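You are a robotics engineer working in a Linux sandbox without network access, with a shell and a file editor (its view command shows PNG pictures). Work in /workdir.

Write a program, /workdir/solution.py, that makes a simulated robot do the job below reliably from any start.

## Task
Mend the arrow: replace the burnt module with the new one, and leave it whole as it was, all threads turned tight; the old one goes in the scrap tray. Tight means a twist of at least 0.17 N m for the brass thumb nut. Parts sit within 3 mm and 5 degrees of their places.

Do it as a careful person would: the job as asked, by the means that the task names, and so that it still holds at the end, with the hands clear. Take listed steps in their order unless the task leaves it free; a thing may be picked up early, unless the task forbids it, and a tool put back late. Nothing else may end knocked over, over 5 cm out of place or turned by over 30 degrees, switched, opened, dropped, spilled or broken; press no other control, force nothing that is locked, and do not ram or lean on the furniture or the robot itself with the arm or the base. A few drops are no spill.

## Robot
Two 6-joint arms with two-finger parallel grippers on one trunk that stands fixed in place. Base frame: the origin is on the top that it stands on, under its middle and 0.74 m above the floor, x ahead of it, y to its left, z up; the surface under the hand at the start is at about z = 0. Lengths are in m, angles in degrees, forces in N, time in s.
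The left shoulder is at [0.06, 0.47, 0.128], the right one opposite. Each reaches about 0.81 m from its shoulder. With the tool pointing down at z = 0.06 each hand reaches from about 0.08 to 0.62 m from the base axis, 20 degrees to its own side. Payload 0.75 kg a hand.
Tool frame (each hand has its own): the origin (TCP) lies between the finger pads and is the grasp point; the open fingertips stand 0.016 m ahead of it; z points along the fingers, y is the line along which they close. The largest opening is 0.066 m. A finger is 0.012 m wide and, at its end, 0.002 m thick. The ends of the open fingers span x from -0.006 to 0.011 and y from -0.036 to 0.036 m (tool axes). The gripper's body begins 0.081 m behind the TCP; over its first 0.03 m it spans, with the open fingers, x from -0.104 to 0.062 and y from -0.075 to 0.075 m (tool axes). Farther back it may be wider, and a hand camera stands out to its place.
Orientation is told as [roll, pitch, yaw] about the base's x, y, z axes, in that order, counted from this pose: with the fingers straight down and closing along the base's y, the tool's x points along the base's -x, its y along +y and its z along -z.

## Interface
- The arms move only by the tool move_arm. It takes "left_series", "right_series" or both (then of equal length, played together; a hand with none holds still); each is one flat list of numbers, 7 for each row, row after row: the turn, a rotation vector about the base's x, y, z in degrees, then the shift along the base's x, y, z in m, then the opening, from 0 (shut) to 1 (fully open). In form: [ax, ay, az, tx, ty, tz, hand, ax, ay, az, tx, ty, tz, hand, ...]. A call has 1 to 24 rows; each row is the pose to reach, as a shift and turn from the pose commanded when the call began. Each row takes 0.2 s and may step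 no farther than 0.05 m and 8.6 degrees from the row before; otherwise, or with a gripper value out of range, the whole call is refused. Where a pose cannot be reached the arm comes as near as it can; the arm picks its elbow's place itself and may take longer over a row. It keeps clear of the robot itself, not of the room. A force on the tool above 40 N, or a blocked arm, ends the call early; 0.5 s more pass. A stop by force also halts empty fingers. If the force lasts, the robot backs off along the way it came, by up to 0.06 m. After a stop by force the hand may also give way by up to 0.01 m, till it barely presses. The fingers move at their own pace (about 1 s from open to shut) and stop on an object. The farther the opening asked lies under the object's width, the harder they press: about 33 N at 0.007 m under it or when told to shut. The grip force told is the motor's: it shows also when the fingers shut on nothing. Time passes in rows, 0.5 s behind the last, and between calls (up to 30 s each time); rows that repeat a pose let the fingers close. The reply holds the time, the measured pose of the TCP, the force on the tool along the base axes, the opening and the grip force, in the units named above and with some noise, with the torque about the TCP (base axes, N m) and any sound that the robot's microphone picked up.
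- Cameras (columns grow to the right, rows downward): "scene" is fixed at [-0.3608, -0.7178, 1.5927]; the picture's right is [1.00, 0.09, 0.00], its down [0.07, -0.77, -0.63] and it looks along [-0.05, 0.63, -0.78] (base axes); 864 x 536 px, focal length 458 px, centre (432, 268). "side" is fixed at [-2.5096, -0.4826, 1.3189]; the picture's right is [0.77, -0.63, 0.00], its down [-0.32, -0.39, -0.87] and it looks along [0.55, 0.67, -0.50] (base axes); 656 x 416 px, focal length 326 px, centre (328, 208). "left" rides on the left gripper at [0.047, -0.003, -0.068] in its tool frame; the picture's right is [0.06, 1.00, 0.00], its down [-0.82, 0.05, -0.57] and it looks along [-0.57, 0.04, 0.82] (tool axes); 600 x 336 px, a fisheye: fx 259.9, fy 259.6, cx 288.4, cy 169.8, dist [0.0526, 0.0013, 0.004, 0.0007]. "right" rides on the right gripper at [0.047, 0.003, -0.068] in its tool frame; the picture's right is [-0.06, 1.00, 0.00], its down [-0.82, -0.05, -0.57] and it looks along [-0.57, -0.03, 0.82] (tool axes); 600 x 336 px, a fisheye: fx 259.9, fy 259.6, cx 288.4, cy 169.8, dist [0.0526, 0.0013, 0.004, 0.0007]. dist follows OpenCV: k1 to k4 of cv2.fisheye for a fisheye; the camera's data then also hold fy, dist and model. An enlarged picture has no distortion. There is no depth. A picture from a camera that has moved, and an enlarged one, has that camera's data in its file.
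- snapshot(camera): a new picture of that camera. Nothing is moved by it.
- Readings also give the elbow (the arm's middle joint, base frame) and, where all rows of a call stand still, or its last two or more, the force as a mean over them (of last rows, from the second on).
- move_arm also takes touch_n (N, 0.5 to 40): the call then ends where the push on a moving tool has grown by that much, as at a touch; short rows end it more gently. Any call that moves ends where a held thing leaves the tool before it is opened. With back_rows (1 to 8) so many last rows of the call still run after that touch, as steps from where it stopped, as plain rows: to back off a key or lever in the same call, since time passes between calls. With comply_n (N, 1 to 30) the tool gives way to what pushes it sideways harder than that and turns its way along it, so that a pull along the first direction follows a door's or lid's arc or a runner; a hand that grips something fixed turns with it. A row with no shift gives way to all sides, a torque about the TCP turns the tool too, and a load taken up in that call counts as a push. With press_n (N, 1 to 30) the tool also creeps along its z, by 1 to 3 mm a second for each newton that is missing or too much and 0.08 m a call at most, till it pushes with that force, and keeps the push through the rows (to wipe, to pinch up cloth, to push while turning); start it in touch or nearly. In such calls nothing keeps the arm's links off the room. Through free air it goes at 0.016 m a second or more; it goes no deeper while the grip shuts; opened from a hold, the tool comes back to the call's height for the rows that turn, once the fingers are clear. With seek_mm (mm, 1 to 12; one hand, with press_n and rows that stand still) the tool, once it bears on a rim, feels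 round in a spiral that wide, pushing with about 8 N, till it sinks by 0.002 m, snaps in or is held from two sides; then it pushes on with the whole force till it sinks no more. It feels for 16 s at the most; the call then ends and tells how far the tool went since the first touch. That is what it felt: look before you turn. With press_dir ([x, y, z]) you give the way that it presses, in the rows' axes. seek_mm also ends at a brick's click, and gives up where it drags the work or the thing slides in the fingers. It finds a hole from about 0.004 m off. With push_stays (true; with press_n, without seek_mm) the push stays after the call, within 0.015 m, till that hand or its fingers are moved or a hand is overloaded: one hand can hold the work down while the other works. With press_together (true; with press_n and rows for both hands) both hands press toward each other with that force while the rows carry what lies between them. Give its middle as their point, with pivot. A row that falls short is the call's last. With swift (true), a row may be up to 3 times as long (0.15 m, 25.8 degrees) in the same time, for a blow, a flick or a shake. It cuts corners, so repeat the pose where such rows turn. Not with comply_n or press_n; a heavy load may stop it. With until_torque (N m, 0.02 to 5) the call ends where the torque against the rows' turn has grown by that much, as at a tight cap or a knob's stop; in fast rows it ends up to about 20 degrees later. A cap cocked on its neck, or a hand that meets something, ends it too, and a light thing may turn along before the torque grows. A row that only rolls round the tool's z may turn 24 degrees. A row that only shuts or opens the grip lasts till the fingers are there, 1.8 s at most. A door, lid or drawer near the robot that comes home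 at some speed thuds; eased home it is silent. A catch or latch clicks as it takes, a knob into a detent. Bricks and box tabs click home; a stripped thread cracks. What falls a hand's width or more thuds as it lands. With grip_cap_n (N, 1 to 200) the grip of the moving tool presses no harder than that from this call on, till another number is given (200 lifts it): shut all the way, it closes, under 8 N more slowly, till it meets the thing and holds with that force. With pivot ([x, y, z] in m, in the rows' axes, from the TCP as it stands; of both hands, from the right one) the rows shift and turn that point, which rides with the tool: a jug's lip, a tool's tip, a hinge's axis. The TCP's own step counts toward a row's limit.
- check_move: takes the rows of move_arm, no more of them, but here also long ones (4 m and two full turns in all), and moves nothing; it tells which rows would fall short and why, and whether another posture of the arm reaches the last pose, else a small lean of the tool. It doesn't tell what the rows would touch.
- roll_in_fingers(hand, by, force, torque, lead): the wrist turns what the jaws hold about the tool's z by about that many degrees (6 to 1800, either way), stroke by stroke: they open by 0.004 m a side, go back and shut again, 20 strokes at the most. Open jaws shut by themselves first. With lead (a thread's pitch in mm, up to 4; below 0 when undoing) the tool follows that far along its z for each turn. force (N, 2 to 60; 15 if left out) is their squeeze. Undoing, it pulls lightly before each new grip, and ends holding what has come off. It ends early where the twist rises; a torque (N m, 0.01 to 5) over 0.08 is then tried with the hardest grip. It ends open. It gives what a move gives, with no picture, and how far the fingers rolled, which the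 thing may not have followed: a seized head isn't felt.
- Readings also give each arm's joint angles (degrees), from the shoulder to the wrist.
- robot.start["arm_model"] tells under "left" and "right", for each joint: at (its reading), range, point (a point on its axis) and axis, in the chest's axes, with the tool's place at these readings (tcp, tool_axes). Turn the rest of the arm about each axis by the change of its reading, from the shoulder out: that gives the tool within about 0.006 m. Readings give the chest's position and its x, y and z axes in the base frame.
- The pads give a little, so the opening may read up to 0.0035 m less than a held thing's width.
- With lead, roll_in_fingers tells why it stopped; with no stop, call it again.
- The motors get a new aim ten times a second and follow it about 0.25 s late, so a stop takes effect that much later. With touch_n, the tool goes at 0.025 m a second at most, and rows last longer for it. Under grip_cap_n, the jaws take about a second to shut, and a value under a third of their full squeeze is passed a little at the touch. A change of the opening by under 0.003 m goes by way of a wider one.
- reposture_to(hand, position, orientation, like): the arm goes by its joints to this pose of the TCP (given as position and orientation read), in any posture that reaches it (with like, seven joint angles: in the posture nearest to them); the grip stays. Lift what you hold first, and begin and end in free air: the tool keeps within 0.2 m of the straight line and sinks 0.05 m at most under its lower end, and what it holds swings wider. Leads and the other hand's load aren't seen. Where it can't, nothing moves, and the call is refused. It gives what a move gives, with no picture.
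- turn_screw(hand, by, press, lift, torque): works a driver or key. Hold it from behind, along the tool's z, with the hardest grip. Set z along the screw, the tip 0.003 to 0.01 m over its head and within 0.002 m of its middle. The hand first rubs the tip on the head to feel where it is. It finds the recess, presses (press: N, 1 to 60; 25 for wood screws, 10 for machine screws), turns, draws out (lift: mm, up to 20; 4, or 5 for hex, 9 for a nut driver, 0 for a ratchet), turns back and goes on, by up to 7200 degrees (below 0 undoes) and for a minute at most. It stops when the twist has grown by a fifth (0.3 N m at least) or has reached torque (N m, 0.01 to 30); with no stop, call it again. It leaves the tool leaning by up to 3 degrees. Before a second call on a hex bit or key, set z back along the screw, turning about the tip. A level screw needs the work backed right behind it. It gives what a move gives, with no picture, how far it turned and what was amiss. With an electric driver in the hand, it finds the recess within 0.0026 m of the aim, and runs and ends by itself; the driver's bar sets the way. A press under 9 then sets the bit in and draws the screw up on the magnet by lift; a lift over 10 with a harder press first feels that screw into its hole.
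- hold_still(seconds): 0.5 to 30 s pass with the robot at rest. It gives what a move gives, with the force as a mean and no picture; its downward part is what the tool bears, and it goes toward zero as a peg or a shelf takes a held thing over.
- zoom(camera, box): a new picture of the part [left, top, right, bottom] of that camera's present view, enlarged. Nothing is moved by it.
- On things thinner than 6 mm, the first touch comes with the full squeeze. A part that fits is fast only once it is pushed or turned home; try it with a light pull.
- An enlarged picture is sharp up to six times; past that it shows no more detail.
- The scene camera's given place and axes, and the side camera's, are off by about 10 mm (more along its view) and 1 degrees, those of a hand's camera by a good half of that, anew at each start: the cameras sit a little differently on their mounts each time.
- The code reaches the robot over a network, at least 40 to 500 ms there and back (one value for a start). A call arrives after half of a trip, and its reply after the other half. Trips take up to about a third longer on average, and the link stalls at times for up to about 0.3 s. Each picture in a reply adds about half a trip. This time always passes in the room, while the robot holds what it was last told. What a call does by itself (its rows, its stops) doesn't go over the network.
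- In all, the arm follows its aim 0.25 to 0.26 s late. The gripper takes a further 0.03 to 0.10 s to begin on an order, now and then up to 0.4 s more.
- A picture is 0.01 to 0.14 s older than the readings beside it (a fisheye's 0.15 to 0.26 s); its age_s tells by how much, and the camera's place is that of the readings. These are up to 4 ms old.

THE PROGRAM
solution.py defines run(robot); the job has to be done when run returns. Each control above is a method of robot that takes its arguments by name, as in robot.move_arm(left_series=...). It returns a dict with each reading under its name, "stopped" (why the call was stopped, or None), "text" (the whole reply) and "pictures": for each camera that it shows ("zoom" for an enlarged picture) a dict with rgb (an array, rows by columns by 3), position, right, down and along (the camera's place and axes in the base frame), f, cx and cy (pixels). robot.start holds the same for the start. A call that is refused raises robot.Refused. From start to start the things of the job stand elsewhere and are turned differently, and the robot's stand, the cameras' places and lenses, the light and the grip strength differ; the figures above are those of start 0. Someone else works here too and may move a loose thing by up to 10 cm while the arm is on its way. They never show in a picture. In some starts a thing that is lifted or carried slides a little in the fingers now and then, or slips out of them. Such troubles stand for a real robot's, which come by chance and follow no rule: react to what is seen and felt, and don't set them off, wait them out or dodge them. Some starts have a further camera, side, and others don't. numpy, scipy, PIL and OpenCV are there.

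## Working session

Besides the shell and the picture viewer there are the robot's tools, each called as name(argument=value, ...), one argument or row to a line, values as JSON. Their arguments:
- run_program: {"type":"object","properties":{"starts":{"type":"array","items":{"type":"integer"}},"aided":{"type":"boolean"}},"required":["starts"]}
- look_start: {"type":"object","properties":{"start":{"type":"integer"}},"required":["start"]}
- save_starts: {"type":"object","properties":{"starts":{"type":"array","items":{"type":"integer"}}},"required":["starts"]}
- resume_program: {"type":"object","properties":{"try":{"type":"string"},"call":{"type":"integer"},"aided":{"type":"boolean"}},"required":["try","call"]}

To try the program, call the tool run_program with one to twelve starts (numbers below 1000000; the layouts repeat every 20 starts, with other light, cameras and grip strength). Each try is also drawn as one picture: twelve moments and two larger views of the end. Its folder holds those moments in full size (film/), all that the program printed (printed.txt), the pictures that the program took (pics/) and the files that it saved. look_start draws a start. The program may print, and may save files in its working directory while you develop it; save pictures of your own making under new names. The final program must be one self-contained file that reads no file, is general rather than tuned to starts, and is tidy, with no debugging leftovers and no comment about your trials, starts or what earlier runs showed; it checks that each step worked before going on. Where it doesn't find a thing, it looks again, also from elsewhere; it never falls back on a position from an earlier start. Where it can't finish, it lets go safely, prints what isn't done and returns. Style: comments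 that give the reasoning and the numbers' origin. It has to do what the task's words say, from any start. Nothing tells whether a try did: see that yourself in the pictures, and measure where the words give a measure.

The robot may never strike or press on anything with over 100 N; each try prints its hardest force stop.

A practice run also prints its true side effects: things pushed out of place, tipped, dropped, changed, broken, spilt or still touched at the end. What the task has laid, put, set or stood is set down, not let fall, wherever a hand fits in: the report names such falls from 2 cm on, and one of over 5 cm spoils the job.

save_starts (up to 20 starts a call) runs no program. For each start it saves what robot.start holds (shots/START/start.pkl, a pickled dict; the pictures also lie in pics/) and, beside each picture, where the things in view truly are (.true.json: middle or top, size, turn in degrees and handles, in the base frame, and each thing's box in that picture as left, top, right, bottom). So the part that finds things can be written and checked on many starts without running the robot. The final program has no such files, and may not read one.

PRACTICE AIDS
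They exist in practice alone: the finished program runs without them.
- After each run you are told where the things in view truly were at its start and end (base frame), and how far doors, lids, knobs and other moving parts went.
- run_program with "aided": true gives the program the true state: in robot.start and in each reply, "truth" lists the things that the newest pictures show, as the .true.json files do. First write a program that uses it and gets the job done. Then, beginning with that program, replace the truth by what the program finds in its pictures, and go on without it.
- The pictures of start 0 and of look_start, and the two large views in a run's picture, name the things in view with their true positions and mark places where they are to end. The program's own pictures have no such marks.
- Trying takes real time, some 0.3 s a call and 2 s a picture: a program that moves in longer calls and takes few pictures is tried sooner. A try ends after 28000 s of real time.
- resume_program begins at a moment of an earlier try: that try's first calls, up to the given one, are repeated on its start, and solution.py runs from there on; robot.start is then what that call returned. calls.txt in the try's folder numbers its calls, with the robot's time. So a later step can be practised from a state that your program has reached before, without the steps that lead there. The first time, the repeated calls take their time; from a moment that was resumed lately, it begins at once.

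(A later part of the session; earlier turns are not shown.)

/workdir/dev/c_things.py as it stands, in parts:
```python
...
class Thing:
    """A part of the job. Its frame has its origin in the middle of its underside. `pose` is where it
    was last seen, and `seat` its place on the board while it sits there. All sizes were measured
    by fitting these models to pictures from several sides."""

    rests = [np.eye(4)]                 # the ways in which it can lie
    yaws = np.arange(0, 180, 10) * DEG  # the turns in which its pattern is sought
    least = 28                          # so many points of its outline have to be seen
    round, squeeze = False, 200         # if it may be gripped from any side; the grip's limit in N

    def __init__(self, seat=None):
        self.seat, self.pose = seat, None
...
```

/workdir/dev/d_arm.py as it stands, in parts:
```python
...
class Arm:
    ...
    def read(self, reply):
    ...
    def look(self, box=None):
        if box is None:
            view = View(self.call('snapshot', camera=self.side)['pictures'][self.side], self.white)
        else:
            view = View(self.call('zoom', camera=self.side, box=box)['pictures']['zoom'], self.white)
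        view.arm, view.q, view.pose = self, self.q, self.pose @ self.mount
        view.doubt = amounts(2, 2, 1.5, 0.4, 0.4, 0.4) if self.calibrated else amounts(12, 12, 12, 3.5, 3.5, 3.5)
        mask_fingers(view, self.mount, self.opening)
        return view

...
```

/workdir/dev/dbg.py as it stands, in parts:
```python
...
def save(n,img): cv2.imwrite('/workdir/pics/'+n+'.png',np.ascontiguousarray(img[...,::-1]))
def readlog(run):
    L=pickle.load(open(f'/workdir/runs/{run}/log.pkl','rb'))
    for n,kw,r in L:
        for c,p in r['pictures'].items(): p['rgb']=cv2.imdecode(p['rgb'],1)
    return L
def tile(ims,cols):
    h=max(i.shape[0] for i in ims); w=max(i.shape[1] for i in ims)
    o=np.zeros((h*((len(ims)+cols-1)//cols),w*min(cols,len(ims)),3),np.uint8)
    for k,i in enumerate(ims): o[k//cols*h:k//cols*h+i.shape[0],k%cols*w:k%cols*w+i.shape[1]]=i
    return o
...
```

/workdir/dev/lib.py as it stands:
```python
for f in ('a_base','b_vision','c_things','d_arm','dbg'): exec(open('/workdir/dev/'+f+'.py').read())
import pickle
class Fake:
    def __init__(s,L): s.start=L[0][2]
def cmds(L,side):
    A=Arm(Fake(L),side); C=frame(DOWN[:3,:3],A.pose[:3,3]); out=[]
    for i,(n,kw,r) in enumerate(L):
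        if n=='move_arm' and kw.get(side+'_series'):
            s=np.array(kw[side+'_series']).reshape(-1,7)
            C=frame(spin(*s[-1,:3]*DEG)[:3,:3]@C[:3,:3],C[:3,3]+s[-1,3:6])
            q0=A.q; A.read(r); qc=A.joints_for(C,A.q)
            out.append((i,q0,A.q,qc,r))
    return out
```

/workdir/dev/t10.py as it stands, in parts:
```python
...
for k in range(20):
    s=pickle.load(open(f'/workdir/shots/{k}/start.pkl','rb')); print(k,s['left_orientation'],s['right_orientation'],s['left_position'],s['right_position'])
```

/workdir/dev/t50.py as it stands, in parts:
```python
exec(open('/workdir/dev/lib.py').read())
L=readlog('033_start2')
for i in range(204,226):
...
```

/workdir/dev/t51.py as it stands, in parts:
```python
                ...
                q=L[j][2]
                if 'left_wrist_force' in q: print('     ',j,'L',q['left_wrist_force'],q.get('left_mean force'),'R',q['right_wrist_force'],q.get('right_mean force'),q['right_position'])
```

```bash
cd /workdir/dev; sed -n '/^\[198\]/,/^\[208\]/p;/^\[225\]/,/^\[235\]/p' ../runs/033_start2/printed.txt | cut -c1-200; cat > t52.py <<'E'
exec(open('/workdir/dev/lib.py').read())
L=readlog('033_start2')
ims=[]
for i,(n,kw,r) in enumerate(L):
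    if n=='snapshot' and 198<i<245:
        im=list(r['pictures'].values())[0]['rgb'].copy(); cv2.putText(im,f"{i} {kw['camera']}",(4,20),0,.6,(255,255,0),1); ims.append(im)
print(len(ims))
save('a',tile(ims,3))
for i in list(range(204,208))+list(range(230,236)):
    n,kw,r=L[i]; print(i,n,r.get('right_position'),r.get('right_orientation'),r.get('right_wrist_force'))
E
python3 t52.py
```

```text
[198] travel right (214.3,43.3,69.0,y121.6,t35.0) miss [-13.39  -0.22  -6.8   -0.85   0.96   0.99] q [ 84.  27.  90. -36.  45. -18.] sag [-0.   -0.12  0.11 -1.48 -1.3   1.94] 
[199]   fit#69 sign 0.97/113 (274.2,145.3,-1.2,y-103.2,t0.2) d=[-2.11 -1.09 -1.2  -0.09  0.13  0.21] s=0.8 
[201]   settle [ 0.42  0.34 -0.41  0.06 -0.29  0.32] 
[202]   fit#70 sign 1.00/98 (273.7,145.3,-0.9,y-103.2,t0.2) d=[-0.5   0.03 -0.91 -0.13  0.09  0.01] s=0.6 
[205]   settle [-0.59 -0.45 -2.7  -0.04  0.34  0.04] 
[206]   set_down 3.4 -> (210.9,43.4,29.1,y121.8,t34.6) F [-0.2 -2.3  6.5] load None 
[207]   press right 15 -> (210.7,43.5,28.7,y122.1,t34.9) F [-2.6 -1.5 21.8] other [-2.4 -0.8 -1.7] 
[209] travel left (275.6,68.0,64.2,y166.6,t30.0) miss [-2.11  2.47 -7.37  1.04  0.3   0.7 ] q [  53.   41.   66.   17.  100. -144.] sag [ 0.17 -0.46 -0.23  0.24 -0.59 -0.28] 
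[210]   fit#71 sign 0.79/84 (273.0,143.0,2.3,y-103.4,t0.4) d=[-0.69 -2.28  2.34  0.34 -0.21 -0.15] s=0.6 
[211]   settle [ 0.09 -0.78 -0.99  0.1   0.51  0.08] 
[212]   fit#72 sign 0.87/77 (273.2,142.9,2.1,y-103.3,t0.3) d=[ 0.17 -0.08  2.05  0.23 -0.2   0.03] s=0.6 
[213]   STOP stopped in row 8 (right hand): the force on the tool passed its limit at 40 N (the readings are from after the stop); the commanded pose is now the measured one
[219] travel right (260.0,-446.7,220.0,y0.0,t0.0) miss [-0.15  8.1  21.64 -4.35  0.03 -2.7 ] q [ 14. -29. 114.  -3.  94.  14.] sag [ 0.  0.  0. -0.  0. -0.] 
Trying again: the left arm met something: stopped in row 8 (right hand): the force on the tool passed its limit at 40 N (the readings are from after the stop); the commanded pose is now the measured o
[221]   fit#73 sign 0.91/124 (272.9,143.2,2.2,y-103.5,t0.4) d=[-0.22  0.3   2.21  0.33 -0.13 -0.12] s=0.5 
[221] plan_pull (-0.1,4.5,26.4,y-90.2,t30.1) [ 0.01 -0.5  -0.87] hold (108.0,-30.0,12.0,y-135.0,t35.0) [-0.41  0.41 -0.82] 
[223] travel left (260.0,446.3,220.0,y0.0,t0.0) miss [-0.07 -4.05  7.77  0.75  0.73 -1.13] q [  8. -29. 117.  -3.  96.   4.] sag [-1.51 -1.37  2.22  0.63 -2.3  -0.68] 
[225] travel right (210.7,39.9,71.6,y121.5,t35.3) miss [  3.11  -7.9  -11.26  -1.3    1.76   0.34] q [ 83.  26.  92. -35.  43. -19.] sag [ 1.24  0.19 -1.32 -2.21  1.27  2.29] 
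[225] travel right (210.7,39.9,71.6,y121.5,t35.3) miss [  3.11  -7.9  -11.26  -1.3    1.76   0.34] q [ 83.  26.  92. -35.  43. -19.] sag [ 1.24  0.19 -1.32 -2.21  1.27  2.29] 
[226]   fit#74 sign 1.00/87 (273.7,145.5,-0.6,y-103.3,t0.1) d=[ 0.73  2.4  -0.59 -0.05  0.11  0.19] s=1.3 
[226]   fit#74 sign 1.00/87 (273.7,145.5,-0.6,y-103.3,t0.1) d=[ 0.73  2.4  -0.59 -0.05  0.11  0.19] s=1.3 
[228]   settle [-0.93  1.16 -0.64 -0.43 -0.85  0.14] 
[228]   settle [-0.93  1.16 -0.64 -0.43 -0.85  0.14] 
[229]   fit#75 sign 0.99/93 (274.1,145.8,-0.9,y-103.3,t0.2) d=[ 0.46  0.26 -0.92 -0.12  0.11 -0.04] s=0.8 
[229]   fit#75 sign 0.99/93 (274.1,145.8,-0.9,y-103.3,t0.2) d=[ 0.46  0.26 -0.92 -0.12  0.11 -0.04] s=0.8 
[231]   settle [-0.82 -0.45  0.63 -0.13 -0.09  0.01] 
[231]   settle [-0.82 -0.45  0.63 -0.13 -0.09  0.01] 
[233]   set_down 6.6 -> (212.4,43.2,26.3,y121.5,t35.3) F [-1.1 -4.1  7.5] load None 
[233]   set_down 6.6 -> (212.4,43.2,26.3,y121.5,t35.3) F [-1.1 -4.1  7.5] load None 
[234]   press right 15 -> (212.3,43.3,25.6,y121.9,t35.7) F [-1.1 -4.7 18.4] other [2.2 0.1 0.9] 
[234]   press right 15 -> (212.3,43.3,25.6,y121.9,t35.7) F [-1.1 -4.7 18.4] other [2.2 0.1 0.9] 
[236] travel left (276.0,68.5,64.1,y166.4,t30.1) miss [ 9.21  5.73 -0.89 -1.55 -0.77  1.74] q [  51.   39.   68.   17.   98. -146.] sag [ 0.17  0.16 -0.35  0.31  0.12 -0.03] 
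[236] travel left (276.0,68.5,64.1,y166.4,t30.1) miss [ 9.21  5.73 -0.89 -1.55 -0.77  1.74] q [  51.   39.   68.   17.   98. -146.] sag [ 0.17  0.16 -0.35  0.31  0.12 -0.03] 
[237]   fit#76 sign 0.76/80 (273.0,143.4,2.1,y-103.3,t0.3) d=[-1.14 -2.43  2.08  0.21 -0.14  0.02] s=0.4 
[237]   fit#76 sign 0.76/80 (273.0,143.4,2.1,y-103.3,t0.3) d=[-1.14 -2.43  2.08  0.21 -0.14  0.02] s=0.4 
[239]   settle [-0.06 -0.09 -1.54  0.46  0.12  0.06] 
[239]   settle [-0.06 -0.09 -1.54  0.46  0.12  0.06] 
[240]   fit#77 sign 0.87/76 (273.5,143.5,2.1,y-103.4,t0.4) d=[ 0.51  0.18  2.14  0.31 -0.19 -0.11] s=0.5 
[240]   fit#77 sign 0.87/76 (273.5,143.5,2.1,y-103.4,t0.4) d=[ 0.51  0.18  2.14  0.31 -0.19 -0.11] s=0.5 
[242]   settle [-0.48  0.17  0.75 -0.08 -0.08  0.12] 
[242]   settle [-0.48  0.17  0.75 -0.08 -0.08  0.12] 
[243]   fit#78 sign 0.92/72 (273.3,143.3,2.2,y-103.3,t0.2) d=[-0.15 -0.18  2.24  0.17 -0.14  0.07] s=0.8 
[243]   fit#78 sign 0.92/72 (273.3,143.3,2.2,y-103.3,t0.2) d=[-0.15 -0.18  2.24  0.17 -0.14  0.07] s=0.8 
[243]   settle [-0.42  0.33  0.46  0.06 -0.13  0.05] 
[243]   settle [-0.42  0.33  0.46  0.06 -0.13  0.05] 
[244] GRIP burnt module left 0.0227 (274.3,66.2,40.3,y166.7,t29.8) 
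[244] GRIP burnt module left 0.0227 (274.3,66.2,40.3,y166.7,t29.8) 
[245]   press left -2 -> (274.3,65.9,40.5,y166.6,t29.8) F [-1.9  2.5 -6.1] other [-1.7 -2.2 20.5] 
[245]   press left -2 -> (274.3,65.9,40.5,y166.6,t29.8) F [-1.9  2.5 -6.1] other [-1.7 -2.2 20.5] 
[246]   HEARD pop
[246]   HEARD pop
[246]   press left -4 -> (274.0,65.6,41.7,y166.6,t30.0) F [ 1.8 -3.1 -3.1] other [-1.2 -2.  19.9] 
[246]   press left -4 -> (274.0,65.6,41.7,y166.6,t30.0) F [ 1.8 -3.1 -3.1] other [-1.2 -2.  19.9] 
[247]   press left -6 -> (273.8,65.5,43.5,y166.5,t30.0) F [-0.1 -0.4 -5.3] other [-1.6 -1.8 20. ] 
[247]   press left -6 -> (273.8,65.5,43.5,y166.5,t30.0) F [-0.1 -0.4 -5.3] other [-1.6 -1.8 20. ] 
[248]   press left -8 -> (273.8,63.5,48.2,y166.2,t29.9) F [ 0.8 -0.7 -4.7] other [-1.9 -2.  19.4] 
[248]   press left -8 -> (273.8,63.5,48.2,y166.2,t29.9) F [ 0.8 -0.7 -4.7] other [-1.9 -2.  19.4] 
[251]   fit#79 burnt module 0.43/22 (269.9,64.4,30.5,y-103.4,t0.4) d=[0.19 0.18 0.11 0.06 0.09 0.03] s=1.0 
[251]   fit#79 burnt module 0.43/22 (269.9,64.4,30.5,y-103.4,t0.4) d=[0.19 0.18 0.11 0.06 0.09 0.03] s=1.0 
[251]   fit#80 burnt module 0.53/27 (276.2,62.7,25.2,y-103.1,t2.2) d=[ 6.53 -1.52 -5.17  0.7   1.91  0.24] s=1.5 
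[251]   fit#80 burnt module 0.53/27 (276.2,62.7,25.2,y-103.1,t2.2) d=[ 6.53 -1.52 -5.17  0.7   1.91  0.24] s=1.5 
[251]   held False [ -9.84   0.15 -24.72] tilt 29.9 
[251]   held False [ -9.84   0.15 -24.72] tilt 29.9 
[255] travel right (260.0,-446.7,220.0,y0.0,t0.0) miss [-0.72 -1.42  2.1  -1.66 -0.2  -1.05] q [  8. -30. 119.  -0.  89.   8.] sag [-0.49 -0.27 -0.52  0.    0.53 -0.34] 
[255] travel right (260.0,-446.7,220.0,y0.0,t0.0) miss [-0.72 -1.42  2.1  -1.66 -0.2  -1.05] q [  8. -30. 119.  -0.  89.   8.] sag [-0.49 -0.27 -0.52  0.    0.53 -0.34] 
[257] travel left (339.1,-118.8,75.3,y-33.5,t29.9) miss [ 0.2   0.63 -7.3   3.09  0.73 -0.12] q [ 69.  55.  37. -22.  71.  36.] sag [0. 0. 0. 0. 0. 0.] 
[257] travel left (339.1,-118.8,75.3,y-33.5,t29.9) miss [ 0.2   0.63 -7.3   3.09  0.73 -0.12] q [ 69.  55.  37. -22.  71.  36.] sag [0. 0. 0. 0. 0. 0.] 
[258]   fit#81 scrap tray 0.78/50 (343.8,-124.1,0.2,y90.6,t0.3) d=[ 1.38 -3.45  0.21 -0.27  0.09  0.81] s=0.4 
[258]   fit#81 scrap tray 0.78/50 (343.8,-124.1,0.2,y90.6,t0.3) d=[ 1.38 -3.45  0.21 -0.27  0.09  0.81] s=0.4 
[259]   fit#82 burnt module 0.98/49 (342.0,-118.7,41.5,y56.5,t3.0) d=[-0.28 -0.09 -0.11 -0.17 -0.17  0.02] s=0.6 
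[259]   fit#82 burnt module 0.98/49 (342.0,-118.7,41.5,y56.5,t3.0) d=[-0.28 -0.09 -0.11 -0.17 -0.17  0.02] s=0.6 
[259]   held True [-10.05  -0.08 -24.72] tilt 29.7 
[259]   held True [-10.05  -0.08 -24.72] tilt 29.7 
[261]   set_down 2.2 -> (338.4,-118.3,32.5,y-33.5,t29.6) F [-0.5  2.6  3.5] load (341.3,-120.1,6.1,y56.6,t0.1) 
[261]   set_down 2.2 -> (338.4,-118.3,32.5,y-33.5,t29.6) F [-0.5  2.6  3.5] load (341.3,-120.1,6.1,y56.6,t0.1) 
[265]   fit#83 burnt module 1.00/70 (341.0,-119.9,5.8,y56.7,t0.2) d=[-0.24 -0.52  1.57 -0.09 -0.13 -0.06] s=0.5 
[265]   fit#83 burnt module 1.00/70 (341.0,-119.9,5.8,y56.7,t0.2) d=[-0.24 -0.52  1.57 -0.09 -0.13 -0.06] s=0.5 
[265] CHECKPOINT 3 scrap_module [('arrow sig', [0.272, 0.149, 0.024], -103.0, 0), ('grey hood', [0.139, 0.162, 0.014], -103.0, 0), ('new modul', [0.257, -0.024, 0.01], -171.0, 0), ('burnt mod', [0.345
[265] CHECKPOINT 3 scrap_module [('arrow sig', [0.272, 0.149, 0.024], -103.0, 0), ('grey hood', [0.139, 0.162, 0.014], -103.0, 0), ('new modul', [0.257, -0.024, 0.01], -171.0, 0), ('burnt mod', [0.345
[265] ===== fit_module
[265] ===== fit_module
[266] travel left (256.4,-29.4,110.0,y-32.9,t0.0) miss [ 3.2  -5.16  7.58 -0.47 -0.6   0.37] q [68. 41. 49. -3. 93. 32.] sag [-0.11 -1.34  2.89  0.23 -1.63 -0.57] 
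[266] travel left (256.4,-29.4,110.0,y-32.9,t0.0) miss [ 3.2  -5.16  7.58 -0.47 -0.6   0.37] q [68. 41. 49. -3. 93. 32.] sag [-0.11 -1.34  2.89  0.23 -1.63 -0.57] 
[267]   fit#84 new module 1.00/70 (256.1,-30.0,0.2,y-171.9,t0.0) d=[-0.31 -0.59  0.25 -0.03  0.    0.03] s=0.9 
[267]   fit#84 new module 1.00/70 (256.1,-30.0,0.2,y-171.9,t0.0) d=[-0.31 -0.59  0.25 -0.03  0.    0.03] s=0.9 
[267] FOUND new module (256.1,-30.0,0.2,y-171.9,t0.0) back 0.399 
[267] FOUND new module (256.1,-30.0,0.2,y-171.9,t0.0) back 0.399 
[267] plan new module 1 places -> left (0.0,0.0,24.0,y90.0,t0.0) 
[267] plan new module 1 places -> left (0.0,0.0,24.0,y90.0,t0.0) 
[268] travel left (256.1,-30.0,55.3,y-81.9,t0.0) miss [-5.47  3.3   4.69 -0.14  1.42 -0.21] q [ 68.  41.  61.  -1.  82. -17.] sag [-0.01 -0.22  1.76 -1.17 -2.02 -0.39] 
[268] travel left (256.1,-30.0,55.3,y-81.9,t0.0) miss [-5.47  3.3   4.69 -0.14  1.42 -0.21] q [ 68.  41.  61.  -1.  82. -17.] sag [-0.01 -0.22  1.76 -1.17 -2.02 -0.39] 
[269]   fit#85 new module 0.99/71 (256.0,-30.0,0.5,y-171.7,t0.0) d=[-0.13  0.01  0.48 -0.01 -0.01  0.17] s=0.6 
[269]   fit#85 new module 0.99/71 (256.0,-30.0,0.5,y-171.7,t0.0) d=[-0.13  0.01  0.48 -0.01 -0.01  0.17] s=0.6 
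[270]   settle [ 0.76  0.91  0.03 -0.15  0.04 -0.4 ] 
[270]   settle [ 0.76  0.91  0.03 -0.15  0.04 -0.4 ] 
[271]   fit#86 new module 1.00/72 (255.9,-30.0,0.8,y-171.8,t0.0) d=[-0.07  0.01  0.79 -0.01  0.   -0.13] s=0.5 
[271]   fit#86 new module 1.00/72 (255.9,-30.0,0.8,y-171.8,t0.0) d=[-0.07  0.01  0.79 -0.01  0.   -0.13] s=0.5 
[276]   settle [-0.39 -0.63 -1.4  -0.56  0.37  0.1 ] 
[276]   settle [-0.39 -0.63 -1.4  -0.56  0.37  0.1 ] 
[277]   fit#87 new module 1.00/73 (255.7,-29.8,1.0,y-171.9,t0.1) d=[-0.24  0.15  0.97 -0.05 -0.02 -0.03] s=0.4 
[277]   fit#87 new module 1.00/73 (255.7,-29.8,1.0,y-171.9,t0.1) d=[-0.24  0.15  0.97 -0.05 -0.02 -0.03] s=0.4 
[278]   settle [-0.35 -0.25 -1.2  -0.43  0.4   0.02] 
[278]   settle [-0.35 -0.25 -1.2  -0.43  0.4   0.02] 
[279] GRIP new module left 0.0227 (255.6,-30.2,24.5,y-81.9,t0.5) 
[279] GRIP new module left 0.0227 (255.6,-30.2,24.5,y-81.9,t0.5) 
[281]   fit#88 new module 1.00/49 (255.0,-28.7,16.1,y-171.9,t0.8) d=[-0.19 -0.13  0.52  0.14 -0.03  0.14] s=0.5 
[281]   fit#88 new module 1.00/49 (255.0,-28.7,16.1,y-171.9,t0.8) d=[-0.19 -0.13  0.52  0.14 -0.03  0.14] s=0.5 
[281]   held True [ -0.46   0.05 -22.97] tilt 0.6 
[281]   held True [ -0.46   0.05 -22.97] tilt 0.6 
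[283] travel left (270.8,66.8,57.0,y-13.5,t0.6) miss [ 0.19 -1.01  8.91 -0.26 -1.94 -0.39] q [63. 24. 89. -4. 69. 47.] sag [-0.39  0.75  0.55  0.41 -1.23 -0.91] 
[283] travel left (270.8,66.8,57.0,y-13.5,t0.6) miss [ 0.19 -1.01  8.91 -0.26 -1.94 -0.39] q [63. 24. 89. -4. 69. 47.] sag [-0.39  0.75  0.55  0.41 -1.23 -0.91] 
[284]   fit#89 new module 0.96/46 (271.3,65.5,42.8,y-104.0,t1.8) d=[-0.21 -0.18 -0.16  0.09  0.25 -0.32] s=0.5 
[284]   fit#89 new module 0.96/46 (271.3,65.5,42.8,y-104.0,t1.8) d=[-0.21 -0.18 -0.16  0.09  0.25 -0.32] s=0.5 
[284]   held True [ -0.63  -0.18 -23.12] tilt 0.8 
[284]   held True [ -0.63  -0.18 -23.12] tilt 0.8 
[284]   fit#90 sign 0.83/105 (273.4,144.2,0.9,y-103.6,t0.2) d=[ 0.06  0.86  0.89  0.1  -0.13 -0.24] s=0.3 
[284]   fit#90 sign 0.83/105 (273.4,144.2,0.9,y-103.6,t0.2) d=[ 0.06  0.86  0.89  0.1  -0.13 -0.24] s=0.3 
[284]   over_seat [ 1.87  1.52 30.01  1.69  0.29 -0.47] 
[284]   over_seat [ 1.87  1.52 30.01  1.69  0.29 -0.47] 
[285]   settle [-0.26  0.35  0.67 -0.1  -0.1   0.04] 
[285]   settle [-0.26  0.35  0.67 -0.1  -0.1   0.04] 
[286]   fit#91 new module 0.98/48 (270.1,68.1,33.4,y-103.4,t0.2) d=[ 0.04  0.1  -0.04  0.01  0.04  0.1 ] s=0.4 
[286]   fit#91 new module 0.98/48 (270.1,68.1,33.4,y-103.4,t0.2) d=[ 0.04  0.1  -0.04  0.01  0.04  0.1 ] s=0.4 
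[286]   held True [ -0.61  -0.07 -23.16] tilt 0.9 
[286]   held True [ -0.61  -0.07 -23.16] tilt 0.9 
[286]   fit#92 sign 0.86/101 (273.2,144.5,1.1,y-103.6,t0.2) d=[-0.18  0.33  1.06  0.1  -0.14 -0.04] s=0.3 
[286]   fit#92 sign 0.86/101 (273.2,144.5,1.1,y-103.6,t0.2) d=[-0.18  0.33  1.06  0.1  -0.14 -0.04] s=0.3 
[286]   over_seat [-0.12  0.02 20.47  0.06 -0.08  0.18] 
[286]   over_seat [-0.12  0.02 20.47  0.06 -0.08  0.18] 
[287]   fit#93 new module 0.98/48 (270.1,68.1,33.4,y-103.4,t0.1) d=[-0.01  0.01  0.01  0.03  0.06  0.02] s=0.5 
[287]   fit#93 new module 0.98/48 (270.1,68.1,33.4,y-103.4,t0.1) d=[-0.01  0.01  0.01  0.03  0.06  0.02] s=0.5 
[287]   held True [ -0.63  -0.07 -23.15] tilt 0.9 
[287]   held True [ -0.63  -0.07 -23.15] tilt 0.9 
[287]   fit#94 sign 0.85/99 (273.2,144.3,1.2,y-103.6,t0.2) d=[ 0.02 -0.22  1.2   0.1  -0.15 -0.05] s=0.3 
[287]   fit#94 sign 0.85/99 (273.2,144.3,1.2,y-103.6,t0.2) d=[ 0.02 -0.22  1.2   0.1  -0.15 -0.05] s=0.3 
[287]   over_seat [-0.37  0.02 20.33 -0.02 -0.07  0.24] 
[287]   over_seat [-0.37  0.02 20.33 -0.02 -0.07  0.24] 
[291]   settle [ 0.28  0.34 -1.56  0.1   0.13 -0.19] 
[291]   settle [ 0.28  0.34 -1.56  0.1   0.13 -0.19] 
[292]   fit#95 new module 1.00/48 (270.0,68.3,21.5,y-103.7,t0.3) d=[-0.28  0.16  1.03  0.02 -0.16  0.14] s=0.4 
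[292]   fit#95 new module 1.00/48 (270.0,68.3,21.5,y-103.7,t0.3) d=[-0.28  0.16  1.03  0.02 -0.16  0.14] s=0.4 
[292]   held True [ -0.92   0.01 -22.11] tilt 0.8 
[292]   held True [ -0.92   0.01 -22.11] tilt 0.8 
[292]   fit#96 sign 0.87/59 (273.1,144.7,1.6,y-103.5,t0.3) d=[-0.03  0.44  1.56  0.24 -0.11  0.15] s=0.4 
[292]   fit#96 sign 0.87/59 (273.1,144.7,1.6,y-103.5,t0.3) d=[-0.03  0.44  1.56  0.24 -0.11  0.15] s=0.4 
[292]   over_seat [-0.1  -0.22  8.3   0.08 -0.01 -0.21] 
[292]   over_seat [-0.1  -0.22  8.3   0.08 -0.01 -0.21] 
[293]   HEARD snap
[293]   HEARD snap
[293]   set_down 8.3 -> (270.7,68.0,36.1,y-13.8,t1.2) F [ 2.1 -0.7  8.9] load (270.2,68.0,14.0,y-103.7,t0.4) 
[293]   set_down 8.3 -> (270.7,68.0,36.1,y-13.8,t1.2) F [ 2.1 -0.7  8.9] load (270.2,68.0,14.0,y-103.7,t0.4) 
[297]   fit#97 sign 0.84/146 (273.3,144.1,0.8,y-103.5,t0.4) d=[ 0.15 -0.54  0.78 -0.04 -0.35 -0.03] s=0.2 
[297]   fit#97 sign 0.84/146 (273.3,144.1,0.8,y-103.5,t0.4) d=[ 0.15 -0.54  0.78 -0.04 -0.35 -0.03] s=0.2 
[297]   fit#98 new module 1.00/72 (271.0,67.5,12.4,y-103.8,t0.5) d=[ 0.74 -0.2  -0.37  0.23 -0.11 -0.27] s=0.6 
[297]   fit#98 new module 1.00/72 (271.0,67.5,12.4,y-103.8,t0.5) d=[ 0.74 -0.2  -0.37  0.23 -0.11 -0.27] s=0.6 
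[297]   off_seat new module [ 0.02  0.76 -0.38  0.06  0.25 -0.27] 
[297]   off_seat new module [ 0.02  0.76 -0.38  0.06  0.25 -0.27] 
[297] CHECKPOINT 4 fit_module [('arrow sig', [0.272, 0.149, 0.024], -103.0, 0), ('grey hood', [0.139, 0.162, 0.014], -103.0, 0), ('new modul', [0.27, 0.073, 0.022], -103.0, 0), ('brass thu', [0.139, 0
< truncated lines 159-405 >
....1  -0.06 -0.  ] s=0.5 
[405]   off_seat thumb nut [ 0.04 -0.3  -0.93  0.09 -0.08  0.  ] 
[405]   off_seat thumb nut [ 0.04 -0.3  -0.93  0.09 -0.08  0.  ] 
[406]   settle [ 0.2  -0.57 -0.14 -0.21 -0.04 -0.11] 
[406]   settle [ 0.2  -0.57 -0.14 -0.21 -0.04 -0.11] 
[407] GRIP thumb nut left 0.0241 (235.3,96.4,64.0,y82.1,t0.3) 
[407] GRIP thumb nut left 0.0241 (235.3,96.4,64.0,y82.1,t0.3) 
[407]   nut height 2.95 board (281.3,161.4,0.7,y-107.0,t0.4) 
[407]   nut height 2.95 board (281.3,161.4,0.7,y-107.0,t0.4) 
[408]   roll -290 -> (235.4,96.3,63.1,y152.4,t2.4) J6 -144.8 lead -1.67 F [ 1.7 -7.4 -0.1] T [0.21 0.02 0.17] op 0.0241 
[408]   roll -290 -> (235.4,96.3,63.1,y152.4,t2.4) J6 -144.8 lead -1.67 F [ 1.7 -7.4 -0.1] T [0.21 0.02 0.17] op 0.0241 
[413]   fit#146 sign 0.94/253 (283.6,164.0,0.5,y-108.0,t0.4) d=[ 2.3   2.66  0.47  0.39  0.03 -1.01] s=0.2 
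[413]   fit#146 sign 0.94/253 (283.6,164.0,0.5,y-108.0,t0.4) d=[ 2.3   2.66  0.47  0.39  0.03 -1.01] s=0.2 
[413]   fit#147 thumb nut 0.91/72 (236.2,100.2,42.3,y-108.0,t0.3) d=[-0.44  0.05 -0.73 -0.08 -0.04 -0.  ] s=0.5 
[413]   fit#147 thumb nut 0.91/72 (236.2,100.2,42.3,y-108.0,t0.3) d=[-0.44  0.05 -0.73 -0.08 -0.04 -0.  ] s=0.5 
[413]   off_seat thumb nut [ 0.09 -0.43 -0.73  0.06 -0.06  0.  ] 
[413]   off_seat thumb nut [ 0.09 -0.43 -0.73  0.06 -0.06  0.  ] 
[415]   settle [ 0.61  0.26  0.92 -0.17  0.73  0.47] 
[415]   settle [ 0.61  0.26  0.92 -0.17  0.73  0.47] 
[416] GRIP thumb nut left 0.0235 (236.8,100.9,64.3,y82.1,t0.9) 
[416] GRIP thumb nut left 0.0235 (236.8,100.9,64.3,y82.1,t0.9) 
[416]   nut height 2.22 board (283.6,164.0,0.5,y-108.0,t0.4) 
[416]   nut height 2.22 board (283.6,164.0,0.5,y-108.0,t0.4) 
[417]   roll -290 -> (234.8,103.0,68.2,y152.0,t2.0) J6 -146.3 lead -1.35 F [-0.7 -2.2  7.3] T [0.38 0.02 0.22] op 0.0232 
[417]   roll -290 -> (234.8,103.0,68.2,y152.0,t2.0) J6 -146.3 lead -1.35 F [-0.7 -2.2  7.3] T [0.38 0.02 0.22] op 0.0232 
[422]   fit#148 sign 0.94/239 (284.5,168.8,0.8,y-109.0,t0.1) d=[ 0.93  4.84  0.75  0.08  0.02 -1.02] s=0.2 
[422]   fit#148 sign 0.94/239 (284.5,168.8,0.8,y-109.0,t0.1) d=[ 0.93  4.84  0.75  0.08  0.02 -1.02] s=0.2 
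[422]   fit#149 thumb nut 0.91/72 (236.6,105.9,41.4,y-109.0,t0.1) d=[ 0.09 -0.15 -1.51  0.01  0.   -0.  ] s=0.5 
[422]   fit#149 thumb nut 0.91/72 (236.6,105.9,41.4,y-109.0,t0.1) d=[ 0.09 -0.15 -1.51  0.01  0.   -0.  ] s=0.5 
[422]   off_seat thumb nut [ 0.12  0.14 -1.51 -0.01  0.01 -0.  ] 
[422]   off_seat thumb nut [ 0.12  0.14 -1.51 -0.01  0.01 -0.  ] 
[430]   settle [-0.39 -0.34 -0.26 -0.78  0.7   0.1 ] 
[430]   settle [-0.39 -0.34 -0.26 -0.78  0.7   0.1 ] 
[431] GRIP thumb nut left 0.0238 (236.6,106.1,62.1,y83.0,t0.9) 
[431] GRIP thumb nut left 0.0238 (236.6,106.1,62.1,y83.0,t0.9) 
[431]   nut height 0.70 board (284.5,168.8,0.8,y-109.0,t0.1) 
[431]   nut height 0.70 board (284.5,168.8,0.8,y-109.0,t0.1) 
[432]   roll -1 -> (236.6,106.1,62.1,y82.0,t1.0) J6 141.5 lead -0.18 F [ 1.  -5.3  0. ] T [-0.01 -0.22  0.11] op 0.0238 
[432]   roll -1 -> (236.6,106.1,62.1,y82.0,t1.0) J6 141.5 lead -0.18 F [ 1.  -5.3  0. ] T [-0.01 -0.22  0.11] op 0.0238 
[433]   roll -10 -> (235.9,107.7,62.2,y72.2,t1.0) J6 131.7 lead -0.33 F [-0.4  1.   0. ] T [-0.09 -0.31  0.04] op 0.0238 
[433]   roll -10 -> (235.9,107.7,62.2,y72.2,t1.0) J6 131.7 lead -0.33 F [-0.4  1.   0. ] T [-0.09 -0.31  0.04] op 0.0238 
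[434]   roll -10 -> (235.5,108.2,62.3,y62.3,t1.2) J6 121.7 lead -0.33 F [-1.4  1.4  0.2] T [-0.16 -0.3   0.07] op 0.0238 
[434]   roll -10 -> (235.5,108.2,62.3,y62.3,t1.2) J6 121.7 lead -0.33 F [-1.4  1.4  0.2] T [-0.16 -0.3   0.07] op 0.0238 
[435]   roll -10 -> (235.3,108.6,62.4,y52.0,t1.5) J6 111.2 lead 0.16 F [-1.2  0.7  0.2] T [ 0.01 -0.18  0.11] op 0.0238 
[435]   roll -10 -> (235.3,108.6,62.4,y52.0,t1.5) J6 111.2 lead 0.16 F [-1.2  0.7  0.2] T [ 0.01 -0.18  0.11] op 0.0238 
[436]   roll -10 -> (234.5,109.3,62.7,y42.0,t1.7) J6 101.0 lead 0.31 F [-3.3  3.6  1.3] T [-0.01 -0.16  0.09] op 0.0238 
[436]   roll -10 -> (234.5,109.3,62.7,y42.0,t1.7) J6 101.0 lead 0.31 F [-3.3  3.6  1.3] T [-0.01 -0.16  0.09] op 0.0238 
[437]   roll -10 -> (234.7,109.2,62.8,y32.1,t2.0) J6 90.7 lead 0.59 F [-3.4  3.9  0.4] T [ 0.05 -0.11  0.12] op 0.0238 
[437]   roll -10 -> (234.7,109.2,62.8,y32.1,t2.0) J6 90.7 lead 0.59 F [-3.4  3.9  0.4] T [ 0.05 -0.11  0.12] op 0.0238 
[438]   roll -10 -> (234.2,109.8,62.7,y22.2,t2.3) J6 80.7 lead 0.61 F [-3.1  4.2 -0.1] T [ 0.02 -0.1   0.1 ] op 0.0238 
[438]   roll -10 -> (234.2,109.8,62.7,y22.2,t2.3) J6 80.7 lead 0.61 F [-3.1  4.2 -0.1] T [ 0.02 -0.1   0.1 ] op 0.0238 
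[439]   roll -10 -> (233.7,110.4,62.9,y12.1,t2.6) J6 70.5 lead 0.81 F [-5.9  8.5 -0.5] T [ 0.06 -0.17  0.09] op 0.0238 
[439]   roll -10 -> (233.7,110.4,62.9,y12.1,t2.6) J6 70.5 lead 0.81 F [-5.9  8.5 -0.5] T [ 0.06 -0.17  0.09] op 0.0238 
[440]   roll -10 -> (234.3,110.1,63.8,y2.1,t2.6) J6 60.6 lead 0.73 F [-4.2  4.7 -0.3] T [ 0.15 -0.01  0.13] op 0.0238 
[440]   roll -10 -> (234.3,110.1,63.8,y2.1,t2.6) J6 60.6 lead 0.73 F [-4.2  4.7 -0.3] T [ 0.15 -0.01  0.13] op 0.0238 
[441]   roll -10 -> (233.9,110.2,63.8,y-7.9,t3.0) J6 50.5 lead 0.82 F [-4.4  5.9  0.1] T [ 0.28 -0.01  0.11] op 0.0238 
[441]   roll -10 -> (233.9,110.2,63.8,y-7.9,t3.0) J6 50.5 lead 0.82 F [-4.4  5.9  0.1] T [ 0.28 -0.01  0.11] op 0.0238 
[442]   roll -10 -> (233.9,110.7,64.1,y-17.4,t3.1) J6 40.9 lead 0.39 F [-5.   6.8 -3.2] T [ 0.   -0.06  0.14] op 0.0238 
[442]   roll -10 -> (233.9,110.7,64.1,y-17.4,t3.1) J6 40.9 lead 0.39 F [-5.   6.8 -3.2] T [ 0.   -0.06  0.14] op 0.0238 
[443]   roll -10 -> (234.3,110.0,64.4,y-27.7,t3.2) J6 30.9 lead 0.47 F [-4.5  7.  -2.9] T [ 0.05 -0.13  0.13] op 0.0238 
[443]   roll -10 -> (234.3,110.0,64.4,y-27.7,t3.2) J6 30.9 lead 0.47 F [-4.5  7.  -2.9] T [ 0.05 -0.13  0.13] op 0.0238 
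[444]   roll -10 -> (234.2,110.0,64.5,y-38.0,t3.0) J6 20.8 lead 0.50 F [-2.9  4.  -1.6] T [ 0.14 -0.11  0.16] op 0.0238 
[444]   roll -10 -> (234.2,110.0,64.5,y-38.0,t3.0) J6 20.8 lead 0.50 F [-2.9  4.  -1.6] T [ 0.14 -0.11  0.16] op 0.0238 
[445]   roll -10 -> (234.7,109.7,64.5,y-48.0,t3.3) J6 10.8 lead 0.48 F [-2.7  2.2 -2.1] T [ 0.24 -0.09  0.15] op 0.0238 
[445]   roll -10 -> (234.7,109.7,64.5,y-48.0,t3.3) J6 10.8 lead 0.48 F [-2.7  2.2 -2.1] T [ 0.24 -0.09  0.15] op 0.0238 
[446]   roll -10 -> (235.1,109.3,64.5,y-57.8,t3.1) J6 1.1 lead 0.18 F [-3.3  3.4 -1.4] T [0.1  0.   0.15] op 0.0238 
[446]   roll -10 -> (235.1,109.3,64.5,y-57.8,t3.1) J6 1.1 lead 0.18 F [-3.3  3.4 -1.4] T [0.1  0.   0.15] op 0.0238 
[447]   roll -10 -> (235.0,109.4,64.2,y-67.9,t3.2) J6 -8.7 lead 0.03 F [-4.5  6.4 -2.7] T [ 0.02 -0.1   0.17] op 0.0238 
[447]   roll -10 -> (235.0,109.4,64.2,y-67.9,t3.2) J6 -8.7 lead 0.03 F [-4.5  6.4 -2.7] T [ 0.02 -0.1   0.17] op 0.0238 
[448]   roll -10 -> (235.1,109.6,64.0,y-77.9,t3.2) J6 -18.5 lead -0.15 F [-4.4  6.3 -2.1] T [-0.02 -0.22  0.02] op 0.0238 
[448]   roll -10 -> (235.1,109.6,64.0,y-77.9,t3.2) J6 -18.5 lead -0.15 F [-4.4  6.3 -2.1] T [-0.02 -0.22  0.02] op 0.0238 
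[449]   roll -10 -> (235.4,109.1,63.9,y-87.7,t3.0) J6 -28.1 lead -0.60 F [-2.8  3.2 -1.3] T [0.1  0.04 0.15] op 0.0238 
[449]   roll -10 -> (235.4,109.1,63.9,y-87.7,t3.0) J6 -28.1 lead -0.60 F [-2.8  3.2 -1.3] T [0.1  0.04 0.15] op 0.0238 
[450]   roll -10 -> (235.0,109.5,63.9,y-98.0,t3.2) J6 -38.0 lead -0.67 F [-3.1  2.7 -2.7] T [-0.01  0.    0.15] op 0.0235 
[450]   roll -10 -> (235.0,109.5,63.9,y-98.0,t3.2) J6 -38.0 lead -0.67 F [-3.1  2.7 -2.7] T [-0.01  0.    0.15] op 0.0235 
[451]   roll -10 -> (235.6,108.9,64.0,y-107.9,t2.9) J6 -47.8 lead -0.86 F [-1.9  5.3 -2.3] T [ 0.07 -0.04  0.14] op 0.0238 
[451]   roll -10 -> (235.6,108.9,64.0,y-107.9,t2.9) J6 -47.8 lead -0.86 F [-1.9  5.3 -2.3] T [ 0.07 -0.04  0.14] op 0.0238 
[452]   roll -10 -> (236.1,108.1,63.8,y-117.8,t2.7) J6 -57.4 lead -1.31 F [ 0.2 -0.2 -1.9] T [0.11 0.02 0.21] op 0.0238 
[452]   roll -10 -> (236.1,108.1,63.8,y-117.8,t2.7) J6 -57.4 lead -1.31 F [ 0.2 -0.2 -1.9] T [0.11 0.02 0.21] op 0.0238 
[453]   roll -10 -> (235.8,108.5,63.8,y-127.8,t2.8) J6 -67.3 lead -1.39 F [-2.8  2.6  0. ] T [-0.16 -0.06  0.22] op 0.0238 
[453]   roll -10 -> (235.8,108.5,63.8,y-127.8,t2.8) J6 -67.3 lead -1.39 F [-2.8  2.6  0. ] T [-0.16 -0.06  0.22] op 0.0238 
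[454]   roll -10 -> (236.6,107.7,63.8,y-137.7,t2.5) J6 -77.0 lead -1.72 F [-0.7 -1.5 -2.9] T [0.05 0.06 0.13] op 0.0238 
[454]   roll -10 -> (236.6,107.7,63.8,y-137.7,t2.5) J6 -77.0 lead -1.72 F [-0.7 -1.5 -2.9] T [0.05 0.06 0.13] op 0.0238 
[455]   roll -10 -> (237.5,106.8,63.2,y-147.9,t2.1) J6 -87.0 lead -1.65 F [-0.7 -1.6 -2.3] T [-0.03 -0.11  0.08] op 0.0238 
[455]   roll -10 -> (237.5,106.8,63.2,y-147.9,t2.1) J6 -87.0 lead -1.65 F [-0.7 -1.6 -2.3] T [-0.03 -0.11  0.08] op 0.0238 
[456]   roll -10 -> (236.5,107.3,62.0,y-157.8,t2.2) J6 -96.9 lead -1.82 F [ 1.8 -4.7 -0.1] T [-0.09 -0.06  0.14] op 0.0238 
[456]   roll -10 -> (236.5,107.3,62.0,y-157.8,t2.2) J6 -96.9 lead -1.82 F [ 1.8 -4.7 -0.1] T [-0.09 -0.06  0.14] op 0.0238 
[457]   roll -10 -> (236.1,107.5,61.6,y-167.9,t2.1) J6 -106.8 lead -1.86 F [ 2.9 -5.8 -1.3] T [0.1  0.07 0.17] op 0.0238 
[457]   roll -10 -> (236.1,107.5,61.6,y-167.9,t2.1) J6 -106.8 lead -1.86 F [ 2.9 -5.8 -1.3] T [0.1  0.07 0.17] op 0.0238 
[458]   roll -10 -> (236.1,107.5,61.5,y-177.9,t2.0) J6 -116.7 lead -1.95 F [ 3. -7.  1.] T [0.23 0.04 0.17] op 0.0238 
[458]   roll -10 -> (236.1,107.5,61.5,y-177.9,t2.0) J6 -116.7 lead -1.95 F [ 3. -7.  1.] T [0.23 0.04 0.17] op 0.0238 
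[459]   roll -10 -> (236.3,107.5,61.3,y172.6,t1.7) J6 -126.3 lead -2.41 F [ 2.  -7.1  0. ] T [0.17 0.08 0.23] op 0.0235 
[459]   roll -10 -> (236.3,107.5,61.3,y172.6,t1.7) J6 -126.3 lead -2.41 F [ 2.  -7.1  0. ] T [0.17 0.08 0.23] op 0.0235 
[460]   roll -10 -> (236.2,107.6,61.2,y162.6,t1.5) J6 -136.3 lead -2.41 F [ 2.3 -6.9 -0.4] T [ 0.21 -0.08  0.35] op 0.0235 
[460]   roll -10 -> (236.2,107.6,61.2,y162.6,t1.5) J6 -136.3 lead -2.41 F [ 2.3 -6.9 -0.4] T [ 0.21 -0.08  0.35] op 0.0235 
[465]   fit#150 sign 0.94/235 (286.9,174.7,0.7,y-110.9,t0.1) d=[ 2.35  5.92  0.69  0.11  0.07 -1.87] s=0.2 
[465]   fit#150 sign 0.94/235 (286.9,174.7,0.7,y-110.9,t0.1) d=[ 2.35  5.92  0.69  0.11  0.07 -1.87] s=0.2 
[465]   fit#151 thumb nut 0.95/77 (236.8,113.4,40.6,y-110.9,t0.1) d=[-0.07 -0.11 -0.76  0.02 -0.05 -0.  ] s=0.5 
[465]   fit#151 thumb nut 0.95/77 (236.8,113.4,40.6,y-110.9,t0.1) d=[-0.07 -0.11 -0.76  0.02 -0.05 -0.  ] s=0.5 
[465]   off_seat thumb nut [ 0.13 -0.02 -0.76  0.04  0.04 -0.  ] 
[465]   off_seat thumb nut [ 0.13 -0.02 -0.76  0.04  0.04 -0.  ] 
[468]   settle [ 0.52  0.   -0.53 -0.28  0.69 -0.18] 
[468]   settle [ 0.52  0.   -0.53 -0.28  0.69 -0.18] 
[469] GRIP thumb nut left 0.0238 (237.3,113.8,61.3,y82.8,t0.8) 
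[469] GRIP thumb nut left 0.0238 (237.3,113.8,61.3,y82.8,t0.8) 
[469]   nut height -0.05 board (286.9,174.7,0.7,y-110.9,t0.1) 
[469]   nut height -0.05 board (286.9,174.7,0.7,y-110.9,t0.1) 
[470]   press left 5 -> (237.5,113.9,61.4,y82.8,t0.9) F [ 0.8 -0.1  7.3] other [-0.1 -0.7  0. ] 
[470]   press left 5 -> (237.5,113.9,61.4,y82.8,t0.9) F [ 0.8 -0.1  7.3] other [-0.1 -0.7  0. ] 
[471]   roll -10 -> (237.6,113.9,60.8,y73.1,t1.0) J6 132.0 lead -0.07 F [ 1.8 -4.4  8.7] T [ 0.04 -0.1   0.26] op 0.0235 
[471]   roll -10 -> (237.6,113.9,60.8,y73.1,t1.0) J6 132.0 lead -0.07 F [ 1.8 -4.4  8.7] T [ 0.04 -0.1   0.26] op 0.0235 
[472]   roll -10 -> (237.5,113.4,60.7,y63.5,t1.2) J6 122.2 lead -0.29 F [ 1.6 -2.4  7.5] T [ 0.07 -0.1   0.5 ] op 0.0235 
[472]   roll -10 -> (237.5,113.4,60.7,y63.5,t1.2) J6 122.2 lead -0.29 F [ 1.6 -2.4  7.5] T [ 0.07 -0.1   0.5 ] op 0.0235 
[473]   roll -10 -> (236.6,112.2,60.8,y53.8,t1.8) J6 112.2 lead -0.22 F [-1.4 -0.3  4.9] T [-0.17 -0.18  0.48] op 0.0238 
[473]   roll -10 -> (236.6,112.2,60.8,y53.8,t1.8) J6 112.2 lead -0.22 F [-1.4 -0.3  4.9] T [-0.17 -0.18  0.48] op 0.0238 
[474]   roll -10 -> (234.5,111.1,60.8,y43.2,t2.1) J6 101.5 lead 0.42 F [ 0.1 -1.9  7. ] T [-0.22 -0.03  0.31] op 0.0235 
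[474]   roll -10 -> (234.5,111.1,60.8,y43.2,t2.1) J6 101.5 lead 0.42 F [ 0.1 -1.9  7. ] T [-0.22 -0.03  0.31] op 0.0235 
[475]   roll -10 -> (234.0,111.2,60.9,y33.0,t2.1) J6 91.3 lead 0.59 F [-0.6 -1.3  5.3] T [-0.11 -0.13  0.37] op 0.0235 
[475]   roll -10 -> (234.0,111.2,60.9,y33.0,t2.1) J6 91.3 lead 0.59 F [-0.6 -1.3  5.3] T [-0.11 -0.13  0.37] op 0.0235 
[475] TWIST 0.33 <4s>
[475] TWIST 0.33 <4s>
[479]   fit#152 sign 0.94/246 (286.8,175.0,1.1,y-111.0,t0.4) d=[-0.08  0.22  1.07  0.32 -0.16 -0.16] s=0.3 
[479]   fit#152 sign 0.94/246 (286.8,175.0,1.1,y-111.0,t0.4) d=[-0.08  0.22  1.07  0.32 -0.16 -0.16] s=0.3 
[479]   fit#153 thumb nut 0.76/61 (236.5,113.7,40.0,y-111.1,t0.3) d=[ 0.09  0.03 -0.63 -0.35  0.48 -0.04] s=1.0 
[479]   fit#153 thumb nut 0.76/61 (236.5,113.7,40.0,y-111.1,t0.3) d=[ 0.09  0.03 -0.63 -0.35  0.48 -0.04] s=1.0 
[479]   off_seat thumb nut [-0.06  0.07 -0.63 -0.32 -0.5  -0.04] 
[479]   off_seat thumb nut [-0.06  0.07 -0.63 -0.32 -0.5  -0.04] 
[479] CHECKPOINT 6 fit_nut [('arrow sig', [0.285, 0.179, 0.024], -111.0, 0), ('grey hood', [0.259, 0.109, 0.026], -111.0, 0), ('new modul', [0.273, 0.104, 0.022], -111.0, 0), ('brass thu', [0.235, 0.1
[479] CHECKPOINT 6 fit_nut [('arrow sig', [0.285, 0.179, 0.024], -111.0, 0), ('grey hood', [0.259, 0.109, 0.026], -111.0, 0), ('new modul', [0.273, 0.104, 0.022], -111.0, 0), ('brass thu', [0.235, 0.1
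[479] ===== clear_hands
[479] ===== clear_hands
[480] travel left (260.0,446.3,220.0,y0.0,t0.0) miss [ 0.16 -1.03  1.3   0.6   1.4   1.11] q [  7. -28. 118.  -3.  95.   5.] sag [-0.46 -1.51  1.14 -0.99 -2.38 -0.23] 
[480] travel left (260.0,446.3,220.0,y0.0,t0.0) miss [ 0.16 -1.03  1.3   0.6   1.4   1.11] q [  7. -28. 118.  -3.  95.   5.] sag [-0.46 -1.51  1.14 -0.99 -2.38 -0.23] 
[480] CHECKPOINT 7 clear_hands [('arrow sig', [0.285, 0.179, 0.024], -111.0, 0), ('grey hood', [0.259, 0.109, 0.026], -111.0, 0), ('new modul', [0.273, 0.104, 0.022], -111.0, 0), ('brass thu', [0.235,
[480] CHECKPOINT 7 clear_hands [('arrow sig', [0.285, 0.179, 0.024], -111.0, 0), ('grey hood', [0.259, 0.109, 0.026], -111.0, 0), ('new modul', [0.273, 0.104, 0.022], -111.0, 0), ('brass thu', [0.235,
The arrow is mended.
The arrow is mended.
10
204 move_arm [0.2047, 0.0483, 0.0331] [-34.3, -1.1, 123.5] [0.4, -5.3, 1.5]
205 move_arm [0.2035, 0.0496, 0.0331] [-34.3, -1.6, 123.6] [-0.9, -1.8, 2.1]
206 move_arm [0.2028, 0.0512, 0.0303] [-34.4, -2.0, 123.6] [-0.2, -2.3, 6.5]
207 move_arm [0.2026, 0.0512, 0.0299] [-34.7, -1.9, 123.9] [-2.6, -1.5, 21.8]
230 move_arm [0.203, 0.0515, 0.0373] [-34.7, -1.5, 123.6] [-0.9, 1.5, 3.8]
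231 move_arm [0.2034, 0.0502, 0.0363] [-34.6, -1.3, 123.5] [-1.3, -1.0, 2.4]
232 move_arm [0.2041, 0.0506, 0.0275] [-34.7, -1.3, 123.3] [-1.1, -0.7, 4.1]
233 move_arm [0.2043, 0.0509, 0.0273] [-35.0, -1.3, 123.3] [-1.1, -4.1, 7.5]
234 move_arm [0.2041, 0.0509, 0.0265] [-35.4, -0.8, 123.7] [-1.1, -4.7, 18.4]
235 move_arm [0.2041, 0.051, 0.0265] [-35.3, -0.7, 123.7] [-1.5, -3.8, 19.4]
```

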